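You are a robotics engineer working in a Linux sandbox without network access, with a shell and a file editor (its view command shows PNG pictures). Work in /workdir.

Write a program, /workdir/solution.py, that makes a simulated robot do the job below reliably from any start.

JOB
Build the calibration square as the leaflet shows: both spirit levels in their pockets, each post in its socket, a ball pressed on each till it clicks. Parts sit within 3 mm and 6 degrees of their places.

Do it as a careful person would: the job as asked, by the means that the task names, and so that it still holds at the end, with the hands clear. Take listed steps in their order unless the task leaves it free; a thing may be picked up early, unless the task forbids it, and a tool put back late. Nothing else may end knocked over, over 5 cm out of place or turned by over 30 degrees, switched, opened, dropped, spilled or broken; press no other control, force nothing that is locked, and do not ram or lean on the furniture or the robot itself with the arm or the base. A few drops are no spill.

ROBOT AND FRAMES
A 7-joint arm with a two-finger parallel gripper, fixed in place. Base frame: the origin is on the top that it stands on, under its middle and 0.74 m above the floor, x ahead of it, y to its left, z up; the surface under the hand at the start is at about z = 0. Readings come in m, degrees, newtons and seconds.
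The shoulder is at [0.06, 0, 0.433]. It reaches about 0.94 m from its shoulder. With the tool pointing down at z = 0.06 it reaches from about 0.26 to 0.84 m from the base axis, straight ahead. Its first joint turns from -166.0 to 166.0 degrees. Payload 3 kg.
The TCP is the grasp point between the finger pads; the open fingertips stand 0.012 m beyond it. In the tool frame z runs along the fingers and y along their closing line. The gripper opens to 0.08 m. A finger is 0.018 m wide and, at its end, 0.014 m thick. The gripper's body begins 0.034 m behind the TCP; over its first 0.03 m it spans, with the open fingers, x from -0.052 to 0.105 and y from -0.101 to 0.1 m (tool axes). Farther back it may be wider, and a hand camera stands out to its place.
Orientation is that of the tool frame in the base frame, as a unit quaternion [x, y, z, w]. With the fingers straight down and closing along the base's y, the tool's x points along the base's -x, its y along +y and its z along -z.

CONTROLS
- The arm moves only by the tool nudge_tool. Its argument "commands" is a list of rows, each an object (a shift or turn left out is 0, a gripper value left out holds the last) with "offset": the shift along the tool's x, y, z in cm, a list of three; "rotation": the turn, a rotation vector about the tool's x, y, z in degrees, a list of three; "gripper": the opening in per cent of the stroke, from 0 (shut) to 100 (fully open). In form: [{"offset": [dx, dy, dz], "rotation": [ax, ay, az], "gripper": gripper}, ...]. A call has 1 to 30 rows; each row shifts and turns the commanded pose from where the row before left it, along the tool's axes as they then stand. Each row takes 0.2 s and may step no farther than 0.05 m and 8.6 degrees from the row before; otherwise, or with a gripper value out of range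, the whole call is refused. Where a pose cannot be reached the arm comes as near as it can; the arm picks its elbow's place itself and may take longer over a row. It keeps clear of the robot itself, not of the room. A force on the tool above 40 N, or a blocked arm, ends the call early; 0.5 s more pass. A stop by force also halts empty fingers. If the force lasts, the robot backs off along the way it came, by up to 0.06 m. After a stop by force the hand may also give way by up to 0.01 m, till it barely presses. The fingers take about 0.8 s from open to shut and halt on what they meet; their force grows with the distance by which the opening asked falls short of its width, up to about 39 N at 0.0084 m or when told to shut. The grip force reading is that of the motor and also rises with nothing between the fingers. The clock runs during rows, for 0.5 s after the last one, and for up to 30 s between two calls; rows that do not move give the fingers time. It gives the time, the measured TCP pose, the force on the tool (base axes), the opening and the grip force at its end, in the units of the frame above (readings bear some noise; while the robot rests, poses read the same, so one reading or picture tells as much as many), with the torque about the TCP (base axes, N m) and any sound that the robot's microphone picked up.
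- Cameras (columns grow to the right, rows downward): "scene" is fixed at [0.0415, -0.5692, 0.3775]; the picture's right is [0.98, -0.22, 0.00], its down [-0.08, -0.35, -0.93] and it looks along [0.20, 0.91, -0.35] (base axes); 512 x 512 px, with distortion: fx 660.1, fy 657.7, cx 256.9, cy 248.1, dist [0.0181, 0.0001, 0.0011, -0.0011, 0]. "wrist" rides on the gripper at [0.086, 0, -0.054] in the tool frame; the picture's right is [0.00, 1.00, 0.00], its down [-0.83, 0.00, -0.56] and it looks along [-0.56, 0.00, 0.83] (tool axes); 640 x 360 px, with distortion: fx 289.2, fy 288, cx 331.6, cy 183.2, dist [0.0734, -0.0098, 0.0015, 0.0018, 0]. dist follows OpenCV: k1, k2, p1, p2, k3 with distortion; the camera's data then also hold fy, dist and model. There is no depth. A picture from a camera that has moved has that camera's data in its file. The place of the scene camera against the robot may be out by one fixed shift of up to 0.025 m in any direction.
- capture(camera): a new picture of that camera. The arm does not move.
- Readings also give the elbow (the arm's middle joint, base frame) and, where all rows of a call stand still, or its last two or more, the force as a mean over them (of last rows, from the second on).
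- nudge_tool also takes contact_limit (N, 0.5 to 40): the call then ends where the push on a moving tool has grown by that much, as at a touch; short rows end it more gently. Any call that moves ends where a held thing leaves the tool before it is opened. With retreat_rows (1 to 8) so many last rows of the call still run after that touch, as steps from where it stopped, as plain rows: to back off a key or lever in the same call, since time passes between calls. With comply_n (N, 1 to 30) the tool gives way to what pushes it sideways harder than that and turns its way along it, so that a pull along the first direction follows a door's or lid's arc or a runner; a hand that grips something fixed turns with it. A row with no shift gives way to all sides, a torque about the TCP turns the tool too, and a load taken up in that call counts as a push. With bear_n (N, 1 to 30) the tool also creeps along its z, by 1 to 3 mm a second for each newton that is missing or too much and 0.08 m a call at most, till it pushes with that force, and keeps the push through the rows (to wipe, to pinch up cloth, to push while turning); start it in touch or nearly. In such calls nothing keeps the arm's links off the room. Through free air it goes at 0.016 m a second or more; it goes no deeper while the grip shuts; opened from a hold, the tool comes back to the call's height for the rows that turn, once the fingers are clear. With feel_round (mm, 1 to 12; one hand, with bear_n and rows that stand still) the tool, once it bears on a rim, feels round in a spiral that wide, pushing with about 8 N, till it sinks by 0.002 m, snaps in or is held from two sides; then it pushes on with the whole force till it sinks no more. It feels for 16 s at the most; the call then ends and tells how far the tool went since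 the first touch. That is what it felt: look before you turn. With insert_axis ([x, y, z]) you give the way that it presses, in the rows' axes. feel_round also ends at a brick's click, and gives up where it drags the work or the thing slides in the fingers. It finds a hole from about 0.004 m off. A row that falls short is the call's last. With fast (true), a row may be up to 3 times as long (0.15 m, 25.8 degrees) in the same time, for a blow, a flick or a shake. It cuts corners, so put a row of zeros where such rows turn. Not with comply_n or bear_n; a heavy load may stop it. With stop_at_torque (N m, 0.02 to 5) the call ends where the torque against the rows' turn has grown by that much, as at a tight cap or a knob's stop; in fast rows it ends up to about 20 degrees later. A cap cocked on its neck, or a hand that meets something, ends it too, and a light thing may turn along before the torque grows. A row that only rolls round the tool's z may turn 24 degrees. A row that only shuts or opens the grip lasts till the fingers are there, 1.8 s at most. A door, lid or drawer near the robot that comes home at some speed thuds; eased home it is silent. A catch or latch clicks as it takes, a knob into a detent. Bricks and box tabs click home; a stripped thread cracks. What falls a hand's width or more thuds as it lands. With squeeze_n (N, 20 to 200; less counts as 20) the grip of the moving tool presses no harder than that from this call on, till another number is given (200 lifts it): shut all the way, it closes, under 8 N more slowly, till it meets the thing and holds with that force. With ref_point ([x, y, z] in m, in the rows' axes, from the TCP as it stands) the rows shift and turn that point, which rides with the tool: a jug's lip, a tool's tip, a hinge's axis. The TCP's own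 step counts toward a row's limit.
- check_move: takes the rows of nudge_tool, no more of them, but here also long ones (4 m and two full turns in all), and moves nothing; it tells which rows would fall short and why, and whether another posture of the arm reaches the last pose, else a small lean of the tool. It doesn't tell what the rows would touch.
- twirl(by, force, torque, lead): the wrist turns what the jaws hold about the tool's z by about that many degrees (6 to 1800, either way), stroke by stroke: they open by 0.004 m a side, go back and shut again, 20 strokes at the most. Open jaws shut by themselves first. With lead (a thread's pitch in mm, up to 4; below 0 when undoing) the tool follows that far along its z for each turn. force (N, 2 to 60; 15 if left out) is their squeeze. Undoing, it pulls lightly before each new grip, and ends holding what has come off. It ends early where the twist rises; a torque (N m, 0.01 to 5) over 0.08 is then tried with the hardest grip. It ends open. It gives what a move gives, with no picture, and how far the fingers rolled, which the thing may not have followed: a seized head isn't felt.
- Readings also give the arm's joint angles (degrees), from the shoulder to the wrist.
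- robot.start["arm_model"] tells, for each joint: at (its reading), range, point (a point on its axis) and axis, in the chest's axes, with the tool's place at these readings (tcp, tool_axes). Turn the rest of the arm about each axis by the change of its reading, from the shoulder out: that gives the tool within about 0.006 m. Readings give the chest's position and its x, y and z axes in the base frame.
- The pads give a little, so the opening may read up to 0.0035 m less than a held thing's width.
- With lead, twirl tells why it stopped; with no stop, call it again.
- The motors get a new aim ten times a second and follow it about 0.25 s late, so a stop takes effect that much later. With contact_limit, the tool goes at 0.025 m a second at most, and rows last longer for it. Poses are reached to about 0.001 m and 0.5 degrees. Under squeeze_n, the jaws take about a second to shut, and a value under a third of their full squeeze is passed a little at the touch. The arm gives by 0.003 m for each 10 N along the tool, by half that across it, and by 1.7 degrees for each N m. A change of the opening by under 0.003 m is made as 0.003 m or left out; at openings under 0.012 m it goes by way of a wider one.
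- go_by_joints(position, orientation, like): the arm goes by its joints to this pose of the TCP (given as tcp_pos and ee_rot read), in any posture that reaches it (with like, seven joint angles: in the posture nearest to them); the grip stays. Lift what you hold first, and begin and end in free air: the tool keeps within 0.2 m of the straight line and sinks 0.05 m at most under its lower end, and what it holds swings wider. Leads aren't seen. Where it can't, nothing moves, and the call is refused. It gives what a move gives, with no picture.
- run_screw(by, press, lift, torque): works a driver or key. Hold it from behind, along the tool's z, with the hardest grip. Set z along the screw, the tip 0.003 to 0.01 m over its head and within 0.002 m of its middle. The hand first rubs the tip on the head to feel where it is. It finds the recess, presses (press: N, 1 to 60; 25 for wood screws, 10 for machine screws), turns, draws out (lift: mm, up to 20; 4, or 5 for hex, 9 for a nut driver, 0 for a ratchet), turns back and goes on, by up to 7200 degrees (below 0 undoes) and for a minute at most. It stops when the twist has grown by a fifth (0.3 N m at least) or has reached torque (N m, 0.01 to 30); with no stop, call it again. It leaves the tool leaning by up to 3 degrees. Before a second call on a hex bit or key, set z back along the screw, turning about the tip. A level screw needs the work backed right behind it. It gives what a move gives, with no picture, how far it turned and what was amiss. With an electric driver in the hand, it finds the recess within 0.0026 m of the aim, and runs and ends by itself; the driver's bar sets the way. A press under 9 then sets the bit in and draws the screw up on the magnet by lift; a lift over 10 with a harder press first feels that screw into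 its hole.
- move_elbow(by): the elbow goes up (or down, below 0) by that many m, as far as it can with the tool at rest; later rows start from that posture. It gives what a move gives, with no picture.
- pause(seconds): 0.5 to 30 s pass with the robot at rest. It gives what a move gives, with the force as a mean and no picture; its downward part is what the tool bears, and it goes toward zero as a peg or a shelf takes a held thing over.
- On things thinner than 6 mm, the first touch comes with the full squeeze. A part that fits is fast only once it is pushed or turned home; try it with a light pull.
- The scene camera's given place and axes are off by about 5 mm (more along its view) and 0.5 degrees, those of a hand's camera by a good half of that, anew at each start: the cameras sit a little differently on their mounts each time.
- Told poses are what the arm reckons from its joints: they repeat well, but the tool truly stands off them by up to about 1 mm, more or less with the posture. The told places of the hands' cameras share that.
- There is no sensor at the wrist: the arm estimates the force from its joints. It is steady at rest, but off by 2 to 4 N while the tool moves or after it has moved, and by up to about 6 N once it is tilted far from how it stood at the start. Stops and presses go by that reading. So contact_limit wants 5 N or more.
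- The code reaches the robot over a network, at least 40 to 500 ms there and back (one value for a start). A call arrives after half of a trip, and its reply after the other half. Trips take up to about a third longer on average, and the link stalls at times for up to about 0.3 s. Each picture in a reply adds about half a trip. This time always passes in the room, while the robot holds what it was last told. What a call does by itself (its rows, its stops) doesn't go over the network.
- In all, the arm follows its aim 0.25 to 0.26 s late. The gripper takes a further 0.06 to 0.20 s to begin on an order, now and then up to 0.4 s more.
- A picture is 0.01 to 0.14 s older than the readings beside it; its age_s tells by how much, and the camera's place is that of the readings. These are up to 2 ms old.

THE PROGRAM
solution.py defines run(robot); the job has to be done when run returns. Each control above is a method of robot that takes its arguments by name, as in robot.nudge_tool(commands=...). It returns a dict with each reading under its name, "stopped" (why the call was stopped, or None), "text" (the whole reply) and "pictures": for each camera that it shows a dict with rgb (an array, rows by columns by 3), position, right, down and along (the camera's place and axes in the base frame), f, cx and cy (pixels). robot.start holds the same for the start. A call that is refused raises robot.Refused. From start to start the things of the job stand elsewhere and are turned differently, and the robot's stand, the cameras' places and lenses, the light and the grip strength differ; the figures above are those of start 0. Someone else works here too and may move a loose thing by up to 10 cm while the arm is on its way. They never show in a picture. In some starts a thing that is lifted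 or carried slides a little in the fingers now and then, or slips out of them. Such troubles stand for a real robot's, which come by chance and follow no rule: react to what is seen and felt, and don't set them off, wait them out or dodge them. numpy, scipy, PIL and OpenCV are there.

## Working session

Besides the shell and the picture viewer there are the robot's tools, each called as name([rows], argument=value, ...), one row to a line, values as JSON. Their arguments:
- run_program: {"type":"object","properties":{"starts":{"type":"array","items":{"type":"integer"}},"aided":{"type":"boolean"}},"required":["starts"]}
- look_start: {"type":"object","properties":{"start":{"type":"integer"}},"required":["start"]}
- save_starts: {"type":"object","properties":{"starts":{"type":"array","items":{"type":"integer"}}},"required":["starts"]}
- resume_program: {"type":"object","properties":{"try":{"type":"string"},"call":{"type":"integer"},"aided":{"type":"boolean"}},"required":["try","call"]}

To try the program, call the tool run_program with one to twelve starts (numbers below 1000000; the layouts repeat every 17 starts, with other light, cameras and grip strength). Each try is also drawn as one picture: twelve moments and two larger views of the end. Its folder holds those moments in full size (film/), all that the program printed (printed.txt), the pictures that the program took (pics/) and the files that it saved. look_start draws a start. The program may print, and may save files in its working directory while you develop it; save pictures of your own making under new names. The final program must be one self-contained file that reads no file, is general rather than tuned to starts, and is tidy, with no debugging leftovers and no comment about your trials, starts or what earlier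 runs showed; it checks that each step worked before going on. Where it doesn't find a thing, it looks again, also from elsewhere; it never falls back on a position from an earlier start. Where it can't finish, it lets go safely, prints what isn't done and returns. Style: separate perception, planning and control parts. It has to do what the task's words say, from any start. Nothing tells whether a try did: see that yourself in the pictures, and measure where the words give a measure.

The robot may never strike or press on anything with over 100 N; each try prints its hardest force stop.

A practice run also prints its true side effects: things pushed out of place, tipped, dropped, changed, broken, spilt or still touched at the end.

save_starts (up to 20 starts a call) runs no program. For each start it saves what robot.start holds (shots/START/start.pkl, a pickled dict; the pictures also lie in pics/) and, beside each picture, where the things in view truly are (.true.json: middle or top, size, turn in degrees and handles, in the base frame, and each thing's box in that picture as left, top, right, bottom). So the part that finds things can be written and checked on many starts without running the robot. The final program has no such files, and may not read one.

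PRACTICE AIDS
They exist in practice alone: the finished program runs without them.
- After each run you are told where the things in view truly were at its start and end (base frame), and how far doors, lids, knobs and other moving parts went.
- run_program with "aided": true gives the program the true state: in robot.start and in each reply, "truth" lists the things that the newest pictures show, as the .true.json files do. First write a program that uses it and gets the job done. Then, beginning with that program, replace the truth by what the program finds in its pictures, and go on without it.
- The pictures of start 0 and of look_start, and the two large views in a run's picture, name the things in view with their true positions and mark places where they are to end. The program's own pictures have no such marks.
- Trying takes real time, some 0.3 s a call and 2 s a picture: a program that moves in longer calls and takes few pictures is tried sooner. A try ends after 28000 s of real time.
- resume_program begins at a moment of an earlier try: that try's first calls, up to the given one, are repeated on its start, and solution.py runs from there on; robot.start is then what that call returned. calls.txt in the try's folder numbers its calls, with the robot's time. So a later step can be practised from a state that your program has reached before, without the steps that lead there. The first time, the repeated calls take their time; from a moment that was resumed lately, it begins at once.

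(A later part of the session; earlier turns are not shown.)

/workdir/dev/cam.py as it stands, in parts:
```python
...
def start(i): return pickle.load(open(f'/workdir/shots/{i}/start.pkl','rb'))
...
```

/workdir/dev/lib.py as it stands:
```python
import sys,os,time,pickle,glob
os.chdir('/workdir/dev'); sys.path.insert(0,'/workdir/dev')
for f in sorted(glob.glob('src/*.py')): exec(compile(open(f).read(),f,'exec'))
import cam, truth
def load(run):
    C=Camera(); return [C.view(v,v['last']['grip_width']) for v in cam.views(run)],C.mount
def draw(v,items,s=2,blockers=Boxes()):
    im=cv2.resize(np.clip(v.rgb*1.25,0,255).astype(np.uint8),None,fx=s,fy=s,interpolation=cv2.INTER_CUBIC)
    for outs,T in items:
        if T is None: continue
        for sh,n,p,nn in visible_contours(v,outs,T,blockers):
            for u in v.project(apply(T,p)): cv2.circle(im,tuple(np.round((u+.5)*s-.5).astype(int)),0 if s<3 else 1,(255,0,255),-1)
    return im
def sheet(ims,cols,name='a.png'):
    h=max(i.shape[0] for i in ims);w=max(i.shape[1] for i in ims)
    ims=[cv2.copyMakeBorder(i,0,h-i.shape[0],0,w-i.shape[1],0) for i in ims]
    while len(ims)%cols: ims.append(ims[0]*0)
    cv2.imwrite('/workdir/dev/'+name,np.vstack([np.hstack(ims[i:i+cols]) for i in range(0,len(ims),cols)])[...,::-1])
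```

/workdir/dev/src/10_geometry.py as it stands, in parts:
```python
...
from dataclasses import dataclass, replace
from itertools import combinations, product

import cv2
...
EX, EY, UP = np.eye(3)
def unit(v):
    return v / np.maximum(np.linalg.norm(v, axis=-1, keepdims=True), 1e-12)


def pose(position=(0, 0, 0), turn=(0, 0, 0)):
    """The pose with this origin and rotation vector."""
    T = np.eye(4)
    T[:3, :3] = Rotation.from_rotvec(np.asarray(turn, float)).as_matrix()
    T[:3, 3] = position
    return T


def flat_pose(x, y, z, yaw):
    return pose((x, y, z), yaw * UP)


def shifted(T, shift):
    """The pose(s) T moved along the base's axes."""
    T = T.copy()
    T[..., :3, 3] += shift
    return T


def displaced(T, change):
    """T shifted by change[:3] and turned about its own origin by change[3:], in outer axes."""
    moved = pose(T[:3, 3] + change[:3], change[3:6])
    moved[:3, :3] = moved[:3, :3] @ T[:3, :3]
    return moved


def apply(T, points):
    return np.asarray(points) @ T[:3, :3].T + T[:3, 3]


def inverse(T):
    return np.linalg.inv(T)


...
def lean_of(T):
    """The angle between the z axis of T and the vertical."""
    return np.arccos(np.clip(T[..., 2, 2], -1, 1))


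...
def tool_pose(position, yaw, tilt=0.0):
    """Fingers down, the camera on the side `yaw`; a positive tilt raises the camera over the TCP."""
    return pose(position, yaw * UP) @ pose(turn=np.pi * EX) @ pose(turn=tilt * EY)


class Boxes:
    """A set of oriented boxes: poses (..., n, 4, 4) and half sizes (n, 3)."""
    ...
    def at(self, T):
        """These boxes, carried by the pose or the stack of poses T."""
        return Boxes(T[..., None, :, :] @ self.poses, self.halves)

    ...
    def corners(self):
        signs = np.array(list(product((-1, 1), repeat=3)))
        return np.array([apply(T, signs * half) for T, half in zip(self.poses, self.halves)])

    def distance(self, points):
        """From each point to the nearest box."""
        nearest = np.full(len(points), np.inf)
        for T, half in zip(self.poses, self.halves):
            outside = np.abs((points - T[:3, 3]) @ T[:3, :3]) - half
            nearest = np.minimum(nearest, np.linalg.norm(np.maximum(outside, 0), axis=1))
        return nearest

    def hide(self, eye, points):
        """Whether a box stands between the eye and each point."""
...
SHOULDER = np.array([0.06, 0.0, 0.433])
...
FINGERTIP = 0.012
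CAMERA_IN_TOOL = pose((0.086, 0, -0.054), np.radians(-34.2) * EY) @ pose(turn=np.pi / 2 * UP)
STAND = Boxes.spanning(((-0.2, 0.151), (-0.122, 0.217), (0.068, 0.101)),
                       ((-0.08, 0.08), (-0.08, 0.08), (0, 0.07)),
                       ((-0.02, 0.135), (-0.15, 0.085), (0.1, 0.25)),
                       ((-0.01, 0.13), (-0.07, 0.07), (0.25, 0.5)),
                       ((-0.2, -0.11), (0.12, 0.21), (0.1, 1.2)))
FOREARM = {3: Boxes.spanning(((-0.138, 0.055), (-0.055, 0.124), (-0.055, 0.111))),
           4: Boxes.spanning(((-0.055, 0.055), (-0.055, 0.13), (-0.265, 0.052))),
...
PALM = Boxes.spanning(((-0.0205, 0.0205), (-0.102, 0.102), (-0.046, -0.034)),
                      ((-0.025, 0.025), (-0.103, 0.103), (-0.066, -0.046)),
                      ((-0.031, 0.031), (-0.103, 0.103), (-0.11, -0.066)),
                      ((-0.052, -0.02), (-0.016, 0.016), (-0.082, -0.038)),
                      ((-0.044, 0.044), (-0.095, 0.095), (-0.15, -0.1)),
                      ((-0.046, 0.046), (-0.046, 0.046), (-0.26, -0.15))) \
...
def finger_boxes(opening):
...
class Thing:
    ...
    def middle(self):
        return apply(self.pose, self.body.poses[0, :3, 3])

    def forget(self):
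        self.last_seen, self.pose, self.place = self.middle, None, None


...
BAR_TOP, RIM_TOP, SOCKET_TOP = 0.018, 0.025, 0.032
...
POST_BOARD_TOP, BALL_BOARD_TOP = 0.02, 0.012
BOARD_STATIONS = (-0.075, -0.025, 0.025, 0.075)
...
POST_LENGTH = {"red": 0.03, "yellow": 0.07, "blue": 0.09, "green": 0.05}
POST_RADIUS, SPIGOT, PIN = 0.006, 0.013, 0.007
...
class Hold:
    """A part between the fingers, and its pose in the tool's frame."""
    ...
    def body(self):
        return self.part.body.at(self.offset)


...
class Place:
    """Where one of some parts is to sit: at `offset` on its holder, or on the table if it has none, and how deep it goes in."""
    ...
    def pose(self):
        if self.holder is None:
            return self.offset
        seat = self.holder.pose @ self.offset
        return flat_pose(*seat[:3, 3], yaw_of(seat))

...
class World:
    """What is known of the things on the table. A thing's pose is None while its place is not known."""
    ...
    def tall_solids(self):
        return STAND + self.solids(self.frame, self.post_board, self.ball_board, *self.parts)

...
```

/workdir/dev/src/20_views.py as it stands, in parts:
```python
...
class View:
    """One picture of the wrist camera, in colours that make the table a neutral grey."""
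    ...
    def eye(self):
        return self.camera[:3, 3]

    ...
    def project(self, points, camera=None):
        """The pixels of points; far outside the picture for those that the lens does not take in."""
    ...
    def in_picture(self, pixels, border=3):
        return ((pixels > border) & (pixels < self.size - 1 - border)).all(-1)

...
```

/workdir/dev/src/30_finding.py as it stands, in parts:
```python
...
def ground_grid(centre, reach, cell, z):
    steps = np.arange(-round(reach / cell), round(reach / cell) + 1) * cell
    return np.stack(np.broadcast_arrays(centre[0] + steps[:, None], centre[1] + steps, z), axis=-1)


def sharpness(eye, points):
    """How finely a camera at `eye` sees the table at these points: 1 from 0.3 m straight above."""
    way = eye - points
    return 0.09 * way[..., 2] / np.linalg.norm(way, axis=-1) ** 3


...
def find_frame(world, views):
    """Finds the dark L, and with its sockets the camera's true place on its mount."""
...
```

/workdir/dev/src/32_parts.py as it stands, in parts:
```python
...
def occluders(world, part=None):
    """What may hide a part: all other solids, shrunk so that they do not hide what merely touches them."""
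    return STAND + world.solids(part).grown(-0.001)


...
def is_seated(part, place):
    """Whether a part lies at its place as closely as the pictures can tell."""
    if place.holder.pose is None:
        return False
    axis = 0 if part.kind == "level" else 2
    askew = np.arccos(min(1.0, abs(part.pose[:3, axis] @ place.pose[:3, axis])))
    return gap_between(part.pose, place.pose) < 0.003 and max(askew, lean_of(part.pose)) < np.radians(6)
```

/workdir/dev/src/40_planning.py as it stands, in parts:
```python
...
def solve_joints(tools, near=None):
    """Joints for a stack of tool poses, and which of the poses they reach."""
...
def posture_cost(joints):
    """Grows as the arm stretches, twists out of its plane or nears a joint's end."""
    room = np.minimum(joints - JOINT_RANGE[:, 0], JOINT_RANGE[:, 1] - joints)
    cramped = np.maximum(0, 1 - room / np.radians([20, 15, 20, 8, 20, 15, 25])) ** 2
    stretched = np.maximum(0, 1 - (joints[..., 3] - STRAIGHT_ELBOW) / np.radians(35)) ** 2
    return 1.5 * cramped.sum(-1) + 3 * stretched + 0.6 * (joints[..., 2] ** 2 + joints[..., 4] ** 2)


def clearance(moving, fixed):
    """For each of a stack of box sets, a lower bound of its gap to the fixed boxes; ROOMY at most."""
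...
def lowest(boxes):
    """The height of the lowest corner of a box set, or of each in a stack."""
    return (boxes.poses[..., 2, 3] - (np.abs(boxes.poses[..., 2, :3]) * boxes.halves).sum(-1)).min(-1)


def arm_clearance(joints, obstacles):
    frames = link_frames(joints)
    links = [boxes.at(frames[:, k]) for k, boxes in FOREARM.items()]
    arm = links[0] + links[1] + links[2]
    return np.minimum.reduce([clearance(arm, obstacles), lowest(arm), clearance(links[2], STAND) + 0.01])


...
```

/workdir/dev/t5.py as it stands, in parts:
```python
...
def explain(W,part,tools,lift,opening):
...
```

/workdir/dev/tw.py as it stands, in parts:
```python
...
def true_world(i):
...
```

```bash
cd /workdir/dev; cat > t4.py <<'E'
from lib import *
def boxes(v,B,im,s,col):
    E=[(0,1),(0,2),(0,4),(1,3),(1,5),(2,3),(2,6),(3,7),(4,5),(4,6),(5,7),(6,7)]
    for c in B.corners():
        for a,b in E:
            p=v.project(np.linspace(c[a],c[b],40)); ok=v.in_picture(p,-40)
            for k in range(39):
                if ok[k] and ok[k+1]: cv2.line(im,tuple((p[k]*s).astype(int)),tuple((p[k+1]*s).astype(int)),col,1)
if __name__=='__main__':
  ims=[]
  for run in ('009_start17','009_start21','009_start25'):
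    V,m=load(run); W=World(); find_frame(W,V[:11])
    sc=[(v.in_picture(v.project(np.array([[.12,0,.12],[.12,.08,.1],[.12,-.08,.1],[.1,0,.2]]))).sum()+sharpness(v.eye,np.array([.12,0,.12]))*.3,i) for i,v in enumerate(V)]
    for _,i in sorted(sc)[::-1][:2]:
        v=V[i]; im=cv2.resize(np.clip(v.rgb*1.25,0,255).astype(np.uint8),None,fx=1.5,fy=1.5); boxes(v,STAND,im,1.5,(255,0,255)); ims.append(im)
  sheet(ims,2)
E
OMP_NUM_THREADS=1 python t4.py
```

```text
(no output)
```

View /workdir/dev/a.png

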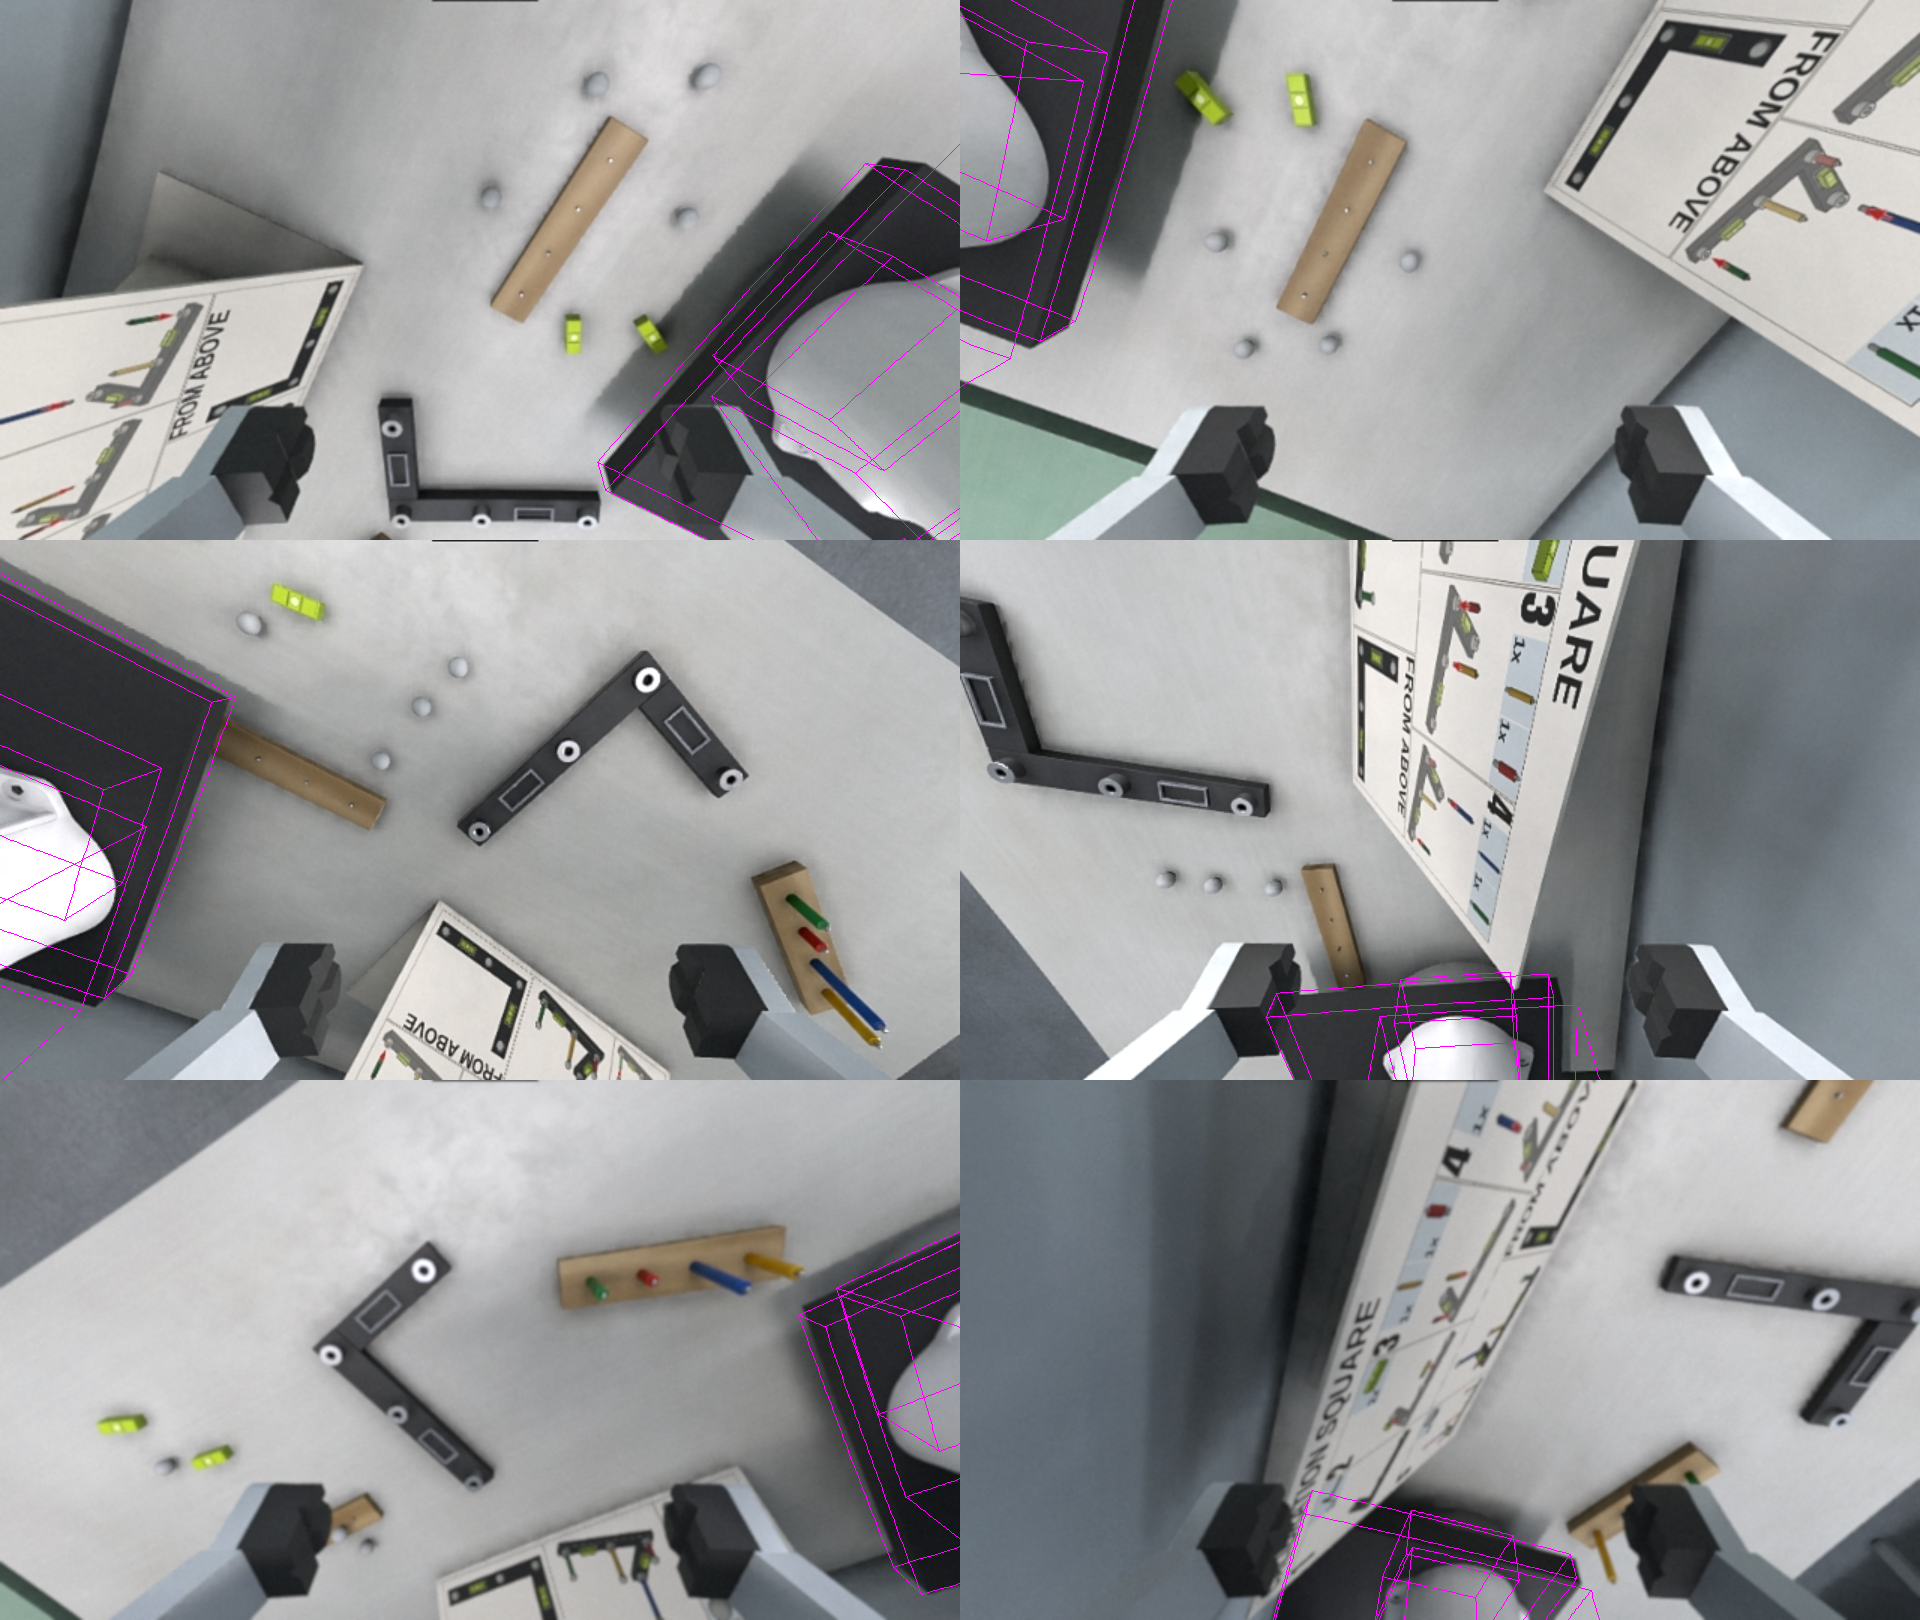

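```bash
cd /workdir/dev; cat > src/44_grasping.py <<'E'
# ----- How to take a part and put it down -----

TILTS = np.radians([0, 8, -8, 15, -15, 20, -20, 25, -25, 30, -30, 36, 42, 47])
STEEPEST_PUT = np.radians(48)
JAW_ROOM, TIGHT_JAW_ROOM = 0.004, 0.002
ENTRY_ROOM = 0.008
HOVER = 0.11
LEVEL_DROP = 0.0025

# A tool pose at which the fingers shut on a part or let it go, the part's pose between them, and how far they open.
Grasp = namedtuple("Grasp", "tool seat opening doubt")


@dataclass
class Approach:
    """The tool's way to a grasp: from its hover, down along `rise`, and last straight down by `lift`."""
    cost: float
    tool: np.ndarray
    opening: float
    hold: Hold
    lift: float
    rise: np.ndarray
    joints: np.ndarray
    place: Place = None

    def stop(self, share):
        """The tool's pose on that way: 0 is just clear of the grasp, 1 is the hover."""
        return shifted(self.tool, self.lift * UP + share * self.rise)


def grip_lines(part):
    """Where a part can be gripped: a point, the heading of the closing line, and how much less sure that is than the best."""
    T, all_round = part.pose, np.radians(np.arange(0, 180, 15))
    if part.kind == "level":
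        lines = [(apply(T, x * EX), k, (x / 0.013) ** 2) for k in (1, 2) for x in (0, -0.007, 0.007, -0.013, 0.013)] + [(T[:3, 3], 0, 1.0)]
        return [(point, np.arctan2(T[1, k], T[0, k]), doubt) for point, k, doubt in lines if abs(T[2, k]) < 0.45]
    across = np.arctan2(T[0, 2], -T[1, 2])
    if part.kind == "ball":
        return [(T[:3, 3], across + turn, 2 * abs(np.sin(turn) * np.sin(lean_of(T)))) for turn in all_round]
    return [(apply(T, (POST_LENGTH[part.colour] - below) * UP), across + turn, doubt)
            for turn in (all_round if abs(T[2, 2]) > 0.99 else [0]) for below, doubt in ((0.014, 0.0), (0.006, 0.3), (0.0, 1.0))]


def grasps(part):
    """The ways to grip a part with the fingertips just off what it lies on. A level that is gripped askew turns into line."""
    floor, level = part.bottom_at(part.pose), part.kind == "level"
    options = product(grip_lines(part), (-1, 1), TILTS, np.radians([0, -14, 14, -26, 26] if level else [0]), (0.002, 0.0052)[:1 + level])
    for (point, heading, doubt), side, tilt, skew, keep in options:
        tool = tool_pose(point, heading + skew + side * np.pi / 2, tilt)
        tool[2, 3] = max(point[2], floor + keep + FINGERTIP * np.cos(tilt) + 0.009 * abs(np.sin(tilt)))
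        seat = pose(point, skew * UP) @ shifted(part.pose, -point)
        width = Hold(part, inverse(tool) @ seat).width / np.cos(skew) + 0.022 * abs(np.tan(skew))
        yield Grasp(tool, seat, width + 2 * JAW_ROOM, doubt + 6 * abs(skew))
        if not skew:
            yield Grasp(tool, seat, width + 2 * TIGHT_JAW_ROOM, doubt + 1.5)


def slant_cost(tools):
    """Grows as the fingers leave the vertical, the more so with the camera low or with one finger low."""
    ahead, aside = np.arcsin(np.clip(tools[..., 2, 0], -1, 1)), np.arcsin(np.clip(tools[..., 2, 1], -1, 1))
    return (ahead / np.radians(np.where(ahead > 0, 34, 25))) ** 2 + (aside / np.radians(15)) ** 2


def crowding(boxes, paths, solids, least, enough):
    """A cost for each path of poses that grows as the boxes on it near a solid; without end under `least`."""
    moving = boxes.at(paths.reshape(-1, 4, 4))
    gaps = np.array([lowest(moving) * enough / 0.002] + [clearance(moving, solid) for solid in solids])
    gaps = gaps.reshape(len(gaps), *paths.shape[:2]).min(2)
    too_near = (gaps < least).any(0) | (lowest(moving).reshape(paths.shape[:2]).min(1) < least)
    return np.where(too_near, np.inf, (np.maximum(0, 1 - gaps / enough) ** 2).sum(0))


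def rate_paths(world, part, tools, seats, shifts, opening):
    """The cost of carrying each tool pose, and the part at its seat there, through its shifts; and the joints at the last."""
    solids = [STAND] + [thing.body.at(thing.pose) for thing in world.things if thing.pose is not None and thing is not part]
    paths, carried = (shifted(np.repeat(poses[:, None], shifts.shape[1], 1), shifts) for poses in (tools, seats))
    marks = np.unique([0, shifts.shape[1] * 2 // 3, shifts.shape[1] - 1])
    joints, reached = (values.reshape(len(tools), len(marks), -1) for values in solve_joints(paths[:, marks].reshape(-1, 4, 4)))
    smooth = np.abs(np.diff(joints, axis=1)).max((1, 2), initial=0) < 0.7
    costs = np.where(reached.all((1, 2)) & smooth, posture_cost(joints).max(1), np.inf)
    checks = [lambda k: 2.0 * crowding(PALM, paths[k], solids, 0.003, 0.025),
              lambda k: 1.5 * crowding(finger_boxes(opening), paths[k], solids, 0.0005, 0.008),
              lambda k: np.where(arm_clearance(joints[k].reshape(-1, 7), world.solids(part)).reshape(k.sum(), -1).min(1) < 0.012, np.inf, 0)]
    if shifts.shape[1] > 3:
        checks.append(lambda k: crowding(part.body, carried[k, 3:], solids, 0.0, 0.008))
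    for check in checks:
        free = np.isfinite(costs)
        if free.any():
            costs[free] += check(free)
    return costs, joints[:, -1]


def approaches(world, part, options, lift, avoided):
    """The free ways to these grasps, the cheapest first: back along the fingers, straight up, or up toward mid reach."""
    tools, seats, openings, doubts = map(np.array, zip(*options))
    costs = doubts + slant_cost(tools)
    costs += occluders(world, part).hide(apply(seats[0], part.body.poses[0, :3, 3]), (tools @ CAMERA_IN_TOOL)[:, :3, 3] + 0.03 * UP)
    for failed in avoided:
        costs += 3.0 * (np.linalg.norm((tools - failed)[:, :3] * (1, 1, 1, 20), axis=(1, 2)) < 0.5)
    out = (tools[:, :3, 3] - SHOULDER) * (1, 1, 0)
    rises = (-tools[:, :3, 2], np.tile(UP, (len(tools), 1)), unit(UP + 0.6 * unit(0.5 * unit(out) - out)))
    shares, ways = np.array([0, 0, 0, 0.15, 0.3, 0.5, 0.75, 1])[:, None], []
    for opening in np.unique(openings.round(3)):
        k = np.flatnonzero(openings.round(3) == opening)
        k = k[np.isfinite(rate_paths(world, part, tools[k], seats[k], np.zeros((len(k), 1, 3)), opening)[0])]
        for extra, rise in zip((0.0, 0.2, 0.4), rises) if len(k) else ():
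            shifts = np.array([0, 0.5, 1, 1, 1, 1, 1, 1])[:, None] * lift * UP + shares * HOVER * rise[k, None]
            path_costs, joints = rate_paths(world, part, tools[k], seats[k], shifts, opening)
            ways += [Approach(costs[i] + cost + extra, tools[i], opening, Hold(part, inverse(tools[i]) @ seats[i]), lift, HOVER * rise[i], posture)
                     for i, cost, posture in zip(k, path_costs, joints) if np.isfinite(cost)]
    return sorted(ways, key=lambda way: way.cost)


def ways_to_take(world, part, avoided):
    """Yields ever less likely ways to take a part, in batches, each with the least that the batch can cost."""
    options = list(grasps(part))
    if options:
        tools = np.array([grasp.tool for grasp in options])
        least = np.array([grasp.doubt for grasp in options]) + slant_cost(tools)
        least[clearance(PALM.at(tools), part.body.at(part.pose)) < 0.004] = np.inf
        in_hole = part.kind == "post" and lean_of(part.pose) < np.radians(20)
        lift = ENTRY_ROOM + (SPIGOT if in_hole else PIN if part.pose[2, 3] > BAR_TOP + 0.006 else 0)
        for low, high in zip(BATCHES, BATCHES[1:]):
            batch = [grasp for grasp, cost in zip(options, least) if low <= cost < high]
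            yield approaches(world, part, batch, lift, avoided) if batch else []


BATCHES = (0, 0.5, 1.2, 2.5, 4, 99)


def way_to_put(world, hold, place, avoided, limit=np.inf):
    """The cheapest way to bring a held part into a place, if there is one that costs less than `limit`."""
    pocket = hold.part.kind == "level" and place.holder is not None
    seat = shifted(place.pose, pocket * LEVEL_DROP * UP)
    seats = [displaced(seat, np.append(np.zeros(3), yaw * UP)) for yaw in np.radians(np.arange(0, 360, 180 if pocket else 15))]
    options = [Grasp(seat @ inverse(hold.offset), seat, hold.width + 2 * TIGHT_JAW_ROOM + 0.003, 0.0) for seat in seats]
    if -options[0].tool[2, 2] < np.cos(STEEPEST_PUT) or slant_cost(options[0].tool) >= limit:
        return None
    ways = approaches(world, hold.part, options, ENTRY_ROOM + place.depth, avoided)
    return replace(ways[0], place=place) if ways and ways[0].cost < limit else None


def free_spots(world, count=3):
    """Roomy places among the things on the table, at a good reach."""
    known = np.array([thing.middle[:2] for thing in world.things if thing.pose is not None] + [(0, 0)], np.float32)
    points = ground_grid(world.frame.pose[:3, 3], 0.5, 0.02, 0.0).reshape(-1, 3)
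    points = points[[cv2.pointPolygonTest(cv2.convexHull(known), tuple(point[:2]), False) > 0 for point in points]]
    merit = (np.minimum(world.solids().distance(points), 0.09) + 0.5 * np.minimum(world.tall_solids().distance(points + 0.1 * UP), 0.2)
             - 0.2 * np.abs(np.linalg.norm((points - SHOULDER)[:, :2], axis=1) - 0.55))
    spots = []
    while len(points) and len(spots) < count:
        spots.append(points[merit.argmax()])
        apart = np.linalg.norm(points - spots[-1], axis=1) > 0.08
        points, merit = points[apart], merit[apart]
    return spots


def stopovers(world, hold, spots):
    """Places where a held part can be set down to be gripped anew, each with the cost of what is then left to do."""
    part, options = hold.part, []
    if part.kind == "post" and world.post_board.pose is not None:
        holes = [Place("a hole of the board", [], world.post_board, pose((x, 0, POST_BOARD_TOP)), SPIGOT) for x in BOARD_STATIONS]
        options += [(0.0, hole) for hole in holes if world.solids(world.post_board, part).distance(hole.pose[None, :3, 3])[0] > 0.01]
    for tilt in TILTS:
        T = tool_pose((0, 0, 0), 0, tilt) @ hold.offset
        T[:3, 3] = 0
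        if {"ball": True, "post": abs(T[2, 2]) < 0.15, "level": np.abs(T[2, 1:3]).max() > 0.93}[part.kind]:
            T[2, 3] = 0.001 - part.bottom_at(T)
            options += [(6 * lean_of(T), Place("a free spot on the table", [], None, shifted(T, spot), 0.0)) for spot in spots]
    return sorted(options, key=lambda option: option[0])


def way_to_stopover(world, hold, spots, avoided, limit=np.inf):
    """The cheapest way to set a held part down, if there is one that costs less than `limit`."""
    best = None
    for left_to_do, place in stopovers(world, hold, spots):
        way = way_to_put(world, hold, place, avoided, limit - left_to_do)
        if way is not None:
            best = replace(way, cost=way.cost + left_to_do)
            limit = best.cost
    return best


def plan_pick(world, place, avoided):
    """The way to take a part that brings it to the place at the least cost; to a stopover if none leads there."""
    loose = [part for part in place.parts if part.pose is not None and part.place is None]
    best, least, distinct = None, np.inf, {}

    def weigh(ways, onward):
        nonlocal best, least
        for way in ways:
            put = onward(way.hold, least - way.cost) if way.cost < least else None
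            if put is not None:
                best, least = way, way.cost + put.cost

    for bound, batches in zip(BATCHES[1:], zip_longest(*(ways_to_take(world, part, avoided) for part in loose), fillvalue=[])):
        fresh = {}
        for way in sorted(sum(batches, []), key=lambda way: way.cost):
            key = tuple(np.round(np.append(way.hold.offset[:3, 3] / 0.001, way.hold.offset[:3, 2] / 0.04)))
            if key not in distinct or way.cost < distinct[key].cost:
                distinct[key] = fresh[key] = way
        weigh(fresh.values(), lambda hold, limit: way_to_put(world, hold, place, avoided, limit))
        if least < bound + 1:
            break
    if best is None:
        spots = free_spots(world)
        weigh(sorted(distinct.values(), key=lambda way: way.cost), lambda hold, limit: way_to_stopover(world, hold, spots, avoided, limit))
    return best


E
python - <<'E'
p='/workdir/dev/src/10_geometry.py'; s=open(p).read()
s=s.replace("from itertools import combinations, product\n","from itertools import combinations, product, zip_longest\n")
s=s.replace('''    def forget(self):''','''    def bottom_at(self, T):
        return min(apply(T, outline.points)[:, 2].min() for outline in self.outlines)

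    def forget(self):''')
s=s.replace('''                       ((-0.02, 0.135), (-0.15, 0.085), (0.1, 0.25)),
                       ((-0.01, 0.13), (-0.07, 0.07), (0.25, 0.5)),
                       ((-0.2, -0.11), (0.12, 0.21), (0.1, 1.2)))
''','''                       ((-0.02, 0.14), (-0.155, 0.01), (0.1, 0.25)),
                       ((-0.2, -0.11), (0.12, 0.21), (0.1, 1.2))) \\
    + Boxes([flat_pose(SHOULDER[0], 0, 0.3, yaw) for yaw in np.radians([0, 45, 90, 135])], 4 * [(0.073, 0.031, 0.2)])
''')
open(p,'w').write(s)
E
sed -i 's/w\.work/w.tool/g; s/u\.work/u.tool/g' tw.py; sed -i "s/def desc(w): return .*/def desc(w): return 'c%.1f t%d o%d r%d'%(w.cost,round(np.degrees(np.arcsin(w.tool[2,0]))),w.opening*1e3,np.degrees(np.arccos(min(1,w.rise[2]\/HOVER))))/; s/if w.cost+u.cost>5 or u.place is not pl or abs(w.tool\[2,0\])>.2/if w.cost+u.cost>3.5 or u.place is not pl/" tw.py; OMP_NUM_THREADS=1 python tw.py
```

```text
0 missing ['leaflet', 'ball board']
   level in the long arm: c2.0 t25 o48 r24 | c1.7 t25 o47 r24  (1s)
   level in the short arm: c7.1 t30 o35 r29 | c2.2 t30 o22 r30  (1s)  total 6s
1 missing ['ball board']
   level in the short arm: c2.3 t15 o23 r14 | c1.3 t15 o22 r14  (2s)  total 8s
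2 missing []  total 7s
3 missing ['post board']
   level in the long arm: c3.7 t47 o48 r47 | c3.0 t47 o47 r47  (6s)
   red post: c5.5 t36 o20 r36 | c1.3 t36 o19 r36  (1s)  total 15s
4 missing ['post board']
   yellow post: c3.3 t20 o20 r20 | c0.3 t20 o19 r19  (1s)  total 7s
5 missing ['post board']
   ball on the blue post: c3.9 t-15 o27 r15 | c12.7 t-15 o26 r14 STAGE lean 117 (2s)
   ball on the blue post: c1.8 t15 o27 r15 | c10.3 t-15 o26 r15 STAGE lean 94 (5s)
   ball on the blue post: c1.9 t15 o27 r0 | c7.0 t-30 o26 r30 STAGE lean 49 (5s)
   ball on the blue post: c2.5 t-8 o27 r8 | c1.6 t41 o26 r41  (1s)  total 18s
6 missing ['leaflet', 'ball board']
   level in the short arm: c3.2 t-30 o23 r30 | c2.6 t-30 o22 r30  (1s)  total 6s
7 missing []
   yellow post: c4.0 t20 o20 r20 | c0.3 t20 o19 r19  (1s)  total 6s
8 missing []
   level in the short arm: c2.0 t25 o23 r24 | c1.7 t25 o22 r24  (1s)
   yellow post: NONE [array([ 0.153, -0.173,  0.02 ])]
   ball on the yellow post: c0.8 t0 o27 r0 | c0.0 t0 o26 r0 STAGE lean 0 (2s)
   ball on the yellow post: c0.0 t0 o27 r0 | c0.0 t0 o26 r0 STAGE lean 0 (2s)
   ball on the yellow post: c0.0 t0 o27 r0 | c0.0 t0 o26 r0 STAGE lean 0 (2s)
   ball on the yellow post: c0.0 t0 o27 r0 | c0.0 t0 o26 r0 STAGE lean 0 (2s)  total 13s
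9 missing ['leaflet', 'ball board']  total 6s
10 missing []
   yellow post: c4.2 t-20 o20 r19 | c0.6 t-20 o19 r20  (1s)  total 7s
11 missing []  total 6s
12 missing []  total 7s
13 missing ['leaflet', 'post board', 'ball board']  total 5s
14 missing []
   level in the short arm: c2.6 t20 o48 r20 | c1.5 t20 o47 r19  (1s)  total 5s
15 missing []
   level in the short arm: c2.4 t36 o23 r36 | c4.6 t36 o22 r36  (3s)
   red post: c4.0 t-20 o20 r20 | c0.7 t-20 o19 r19  (1s)  total 8s
16 missing []  total 6s
```

```bash
cd /workdir/dev; cat > t6.py <<'E'
from t5 import *
for i,c in ((8,'yellow'),(3,'red')):
    W=true_world(i); p=W.posts[c]
    if c=='yellow': W.posts['red'].pose=None
    tools=np.array([g.tool for g in grasps(p) if g.opening>.018])
    print(i); explain(W,p,tools,.02,.02)
    for up in (.021,.06,.13):
        print(' up',up); explain(W,p,shifted(tools[np.abs(tools[:,2,0])<(.2 if i==3 else 2)],up*UP),.02,.02) if i==3 else None
E
OMP_NUM_THREADS=1 python t6.py | cut -c1-130
```

```text
8
   yaw   75 tilt  47 z 0.076 ik 1 palm stand 1 finger blue post 7 arm 30 q [-94.  29.  15. 157.  20.  39.   6.]
   yaw   75 tilt  47 z 0.084 ik 1 palm stand 1 finger blue post 7 arm 30 q [-93.  27.  14. 158.  21.  40.   6.]
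   yaw   75 tilt  47 z 0.090 ik 1 palm stand 1 finger stand 6 arm 30 q [-92.  26.  14. 159.  21.  41.   6.]
   yaw   -0 tilt -30 z 0.090 ik 1 palm blue post 0 finger stand 7 arm 30 q [  -4.   26.  -38.  172.  -23.   11. -199.]
   yaw   -0 tilt -30 z 0.084 ik 1 palm blue post -0 finger stand 10 arm 29 q [  -5.   28.  -36.  171.  -19.   10. -201.]
   yaw   -0 tilt -25 z 0.076 ik 1 palm blue post -0 finger stand 12 arm 14 q [ -10.   30.  -34.  172.  -22.    1. -201.]
 up 0.021
 up 0.06
 up 0.13
3
   yaw  -75 tilt  -8 z 0.050 ik 1 palm green post 7 finger green post 13 arm 18 q [ -24.   36.    6.  171.   -8.  -23. -117.]
   yaw  105 tilt   8 z 0.050 ik 1 palm green post 7 finger green post 13 arm 18 q [-24.  36.   6. 171.  -8. -23.  63.]
   yaw   75 tilt   0 z 0.050 ik 1 palm yellow post 8 finger stand 30 arm 15 q [ -7.  38.   0. 172.  -0. -30.  98.]
   yaw   90 tilt   0 z 0.050 ik 1 palm blue post 6 finger green post 26 arm 15 q [ -7.  38.   0. 172.  -0. -30.  83.]
   yaw  135 tilt  47 z 0.050 ik 1 palm green post 5 finger green post 3 arm 30 q [-34.  36.  12. 149.  16.  40.   8.]
   yaw  -90 tilt   0 z 0.050 ik 1 palm blue post 5 finger green post 26 arm 15 q [ -7.  38.   0. 172.  -0. -30. -97.]
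 up 0.021
   yaw  -75 tilt  -8 z 0.057 ik 1 palm blue post 9 finger green post 14 arm 18 q [ -24.   34.    7.  172.   -8.  -21. -116.]
   yaw  105 tilt   8 z 0.057 ik 1 palm blue post 9 finger green post 14 arm 18 q [-24.  34.   7. 172.  -8. -21.  64.]
   yaw   30 tilt   0 z 0.057 ik 1 palm blue post 11 finger green post 25 arm 16 q [   5.   37.  -14.  172.  -18.  -29. -201.]
   yaw   45 tilt  -8 z 0.071 ik 1 palm yellow post 7 finger blue post 26 arm 26 q [ -0.  29.   8. 171.  32. -17. 111.]
   yaw   30 tilt  -8 z 0.071 ik 1 palm blue post 6 finger blue post 21 arm 30 q [  11.   28.  -16.  172.  -13.  -13. -201.]
   yaw   75 tilt  -8 z 0.057 ik 1 palm yellow post 6 finger blue post 27 arm 25 q [ 11.  35.  -6. 172.   9. -25. 103.]
 up 0.06
   yaw -165 tilt   8 z 0.110 ik 0 palm blue post 24 finger blue post 19 arm 30 q [  7.  14. -10. 176.   3.  -3. -21.]
   yaw   15 tilt  -8 z 0.110 ik 0 palm blue post 24 finger blue post 19 arm 30 q [   7.   14.  -10.  176.    3.   -3. -201.]
   yaw -150 tilt   8 z 0.110 ik 0 palm blue post 24 finger blue post 26 arm 30 q [ 14.  15. -14. 177.   7.  -4. -36.]
   yaw   30 tilt  -8 z 0.110 ik 0 palm blue post 24 finger blue post 26 arm 30 q [  17.   15.  -24.  176.  -17.   -4. -199.]
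   yaw   45 tilt  -8 z 0.104 ik 0 palm blue post 24 finger blue post 30 arm 30 q [  9.  19.   1. 175.  37.  -8. 109.]
   yaw -135 tilt   8 z 0.110 ik 0 palm blue post 24 finger stand 30 arm 30 q [ 19.  15. -15. 177.  12.  -6. -52.]
 up 0.13
   yaw  135 tilt  -8 z 0.166 ik 1 palm stand 30 finger stand 30 arm 30 q [ 43.   7. -24. 167. 125.  -5. -61.]
   yaw -150 tilt  -8 z 0.166 ik 1 palm stand 30 finger stand 30 arm 30 q [ -57.    7.   25.  167. -126.   -5.   63.]
   yaw   30 tilt   8 z 0.166 ik 1 palm stand 30 finger stand 30 arm 30 q [ -58.    7.   25.  167. -125.   -5. -118.]
   yaw   90 tilt   8 z 0.166 ik 0 palm stand 30 finger stand 30 arm 30 q [-29.  -7.  35. 179.  64.  14.  33.]
   yaw  -90 tilt  -8 z 0.166 ik 0 palm stand 30 finger stand 30 arm 30 q [ -29.   -7.   35.  179.   64.   14. -147.]
   yaw  -90 tilt   8 z 0.174 ik 0 palm stand 30 finger stand 30 arm 30 q [ 12. -12. -34. 180. -67.  15. -46.]
```

```bash
cd /workdir/dev; cat > t7.py <<'E'
from t4 import *
ims=[]
pts=np.array([[.06,0,.15],[.06,-.1,.11],[-.05,0,.11]])
c=[]
for i in range(34):
    s=cam.start(i); v=View(s['pictures']['scene'],s['pictures']['scene']['rgb'],np.zeros(6),.08)
    c.append((v.in_picture(v.project(pts)).sum()-np.linalg.norm(v.eye-pts[0]),i,v))
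for _,i,v in sorted(c,key=lambda t:-t[0])[:6]:
    im=cv2.resize(v.rgb.astype(np.uint8),None,fx=1.25,fy=1.25); boxes(v,Boxes(STAND.poses[:3],STAND.halves[:3]),im,1.25,(255,0,255)); cv2.putText(im,'%d %s'%(i,v.eye.round(2)),(5,25),0,.7,(255,0,0),2); ims.append(im)
sheet(ims,3)
E
OMP_NUM_THREADS=1 python t7.py
```

```text
(no output)
```

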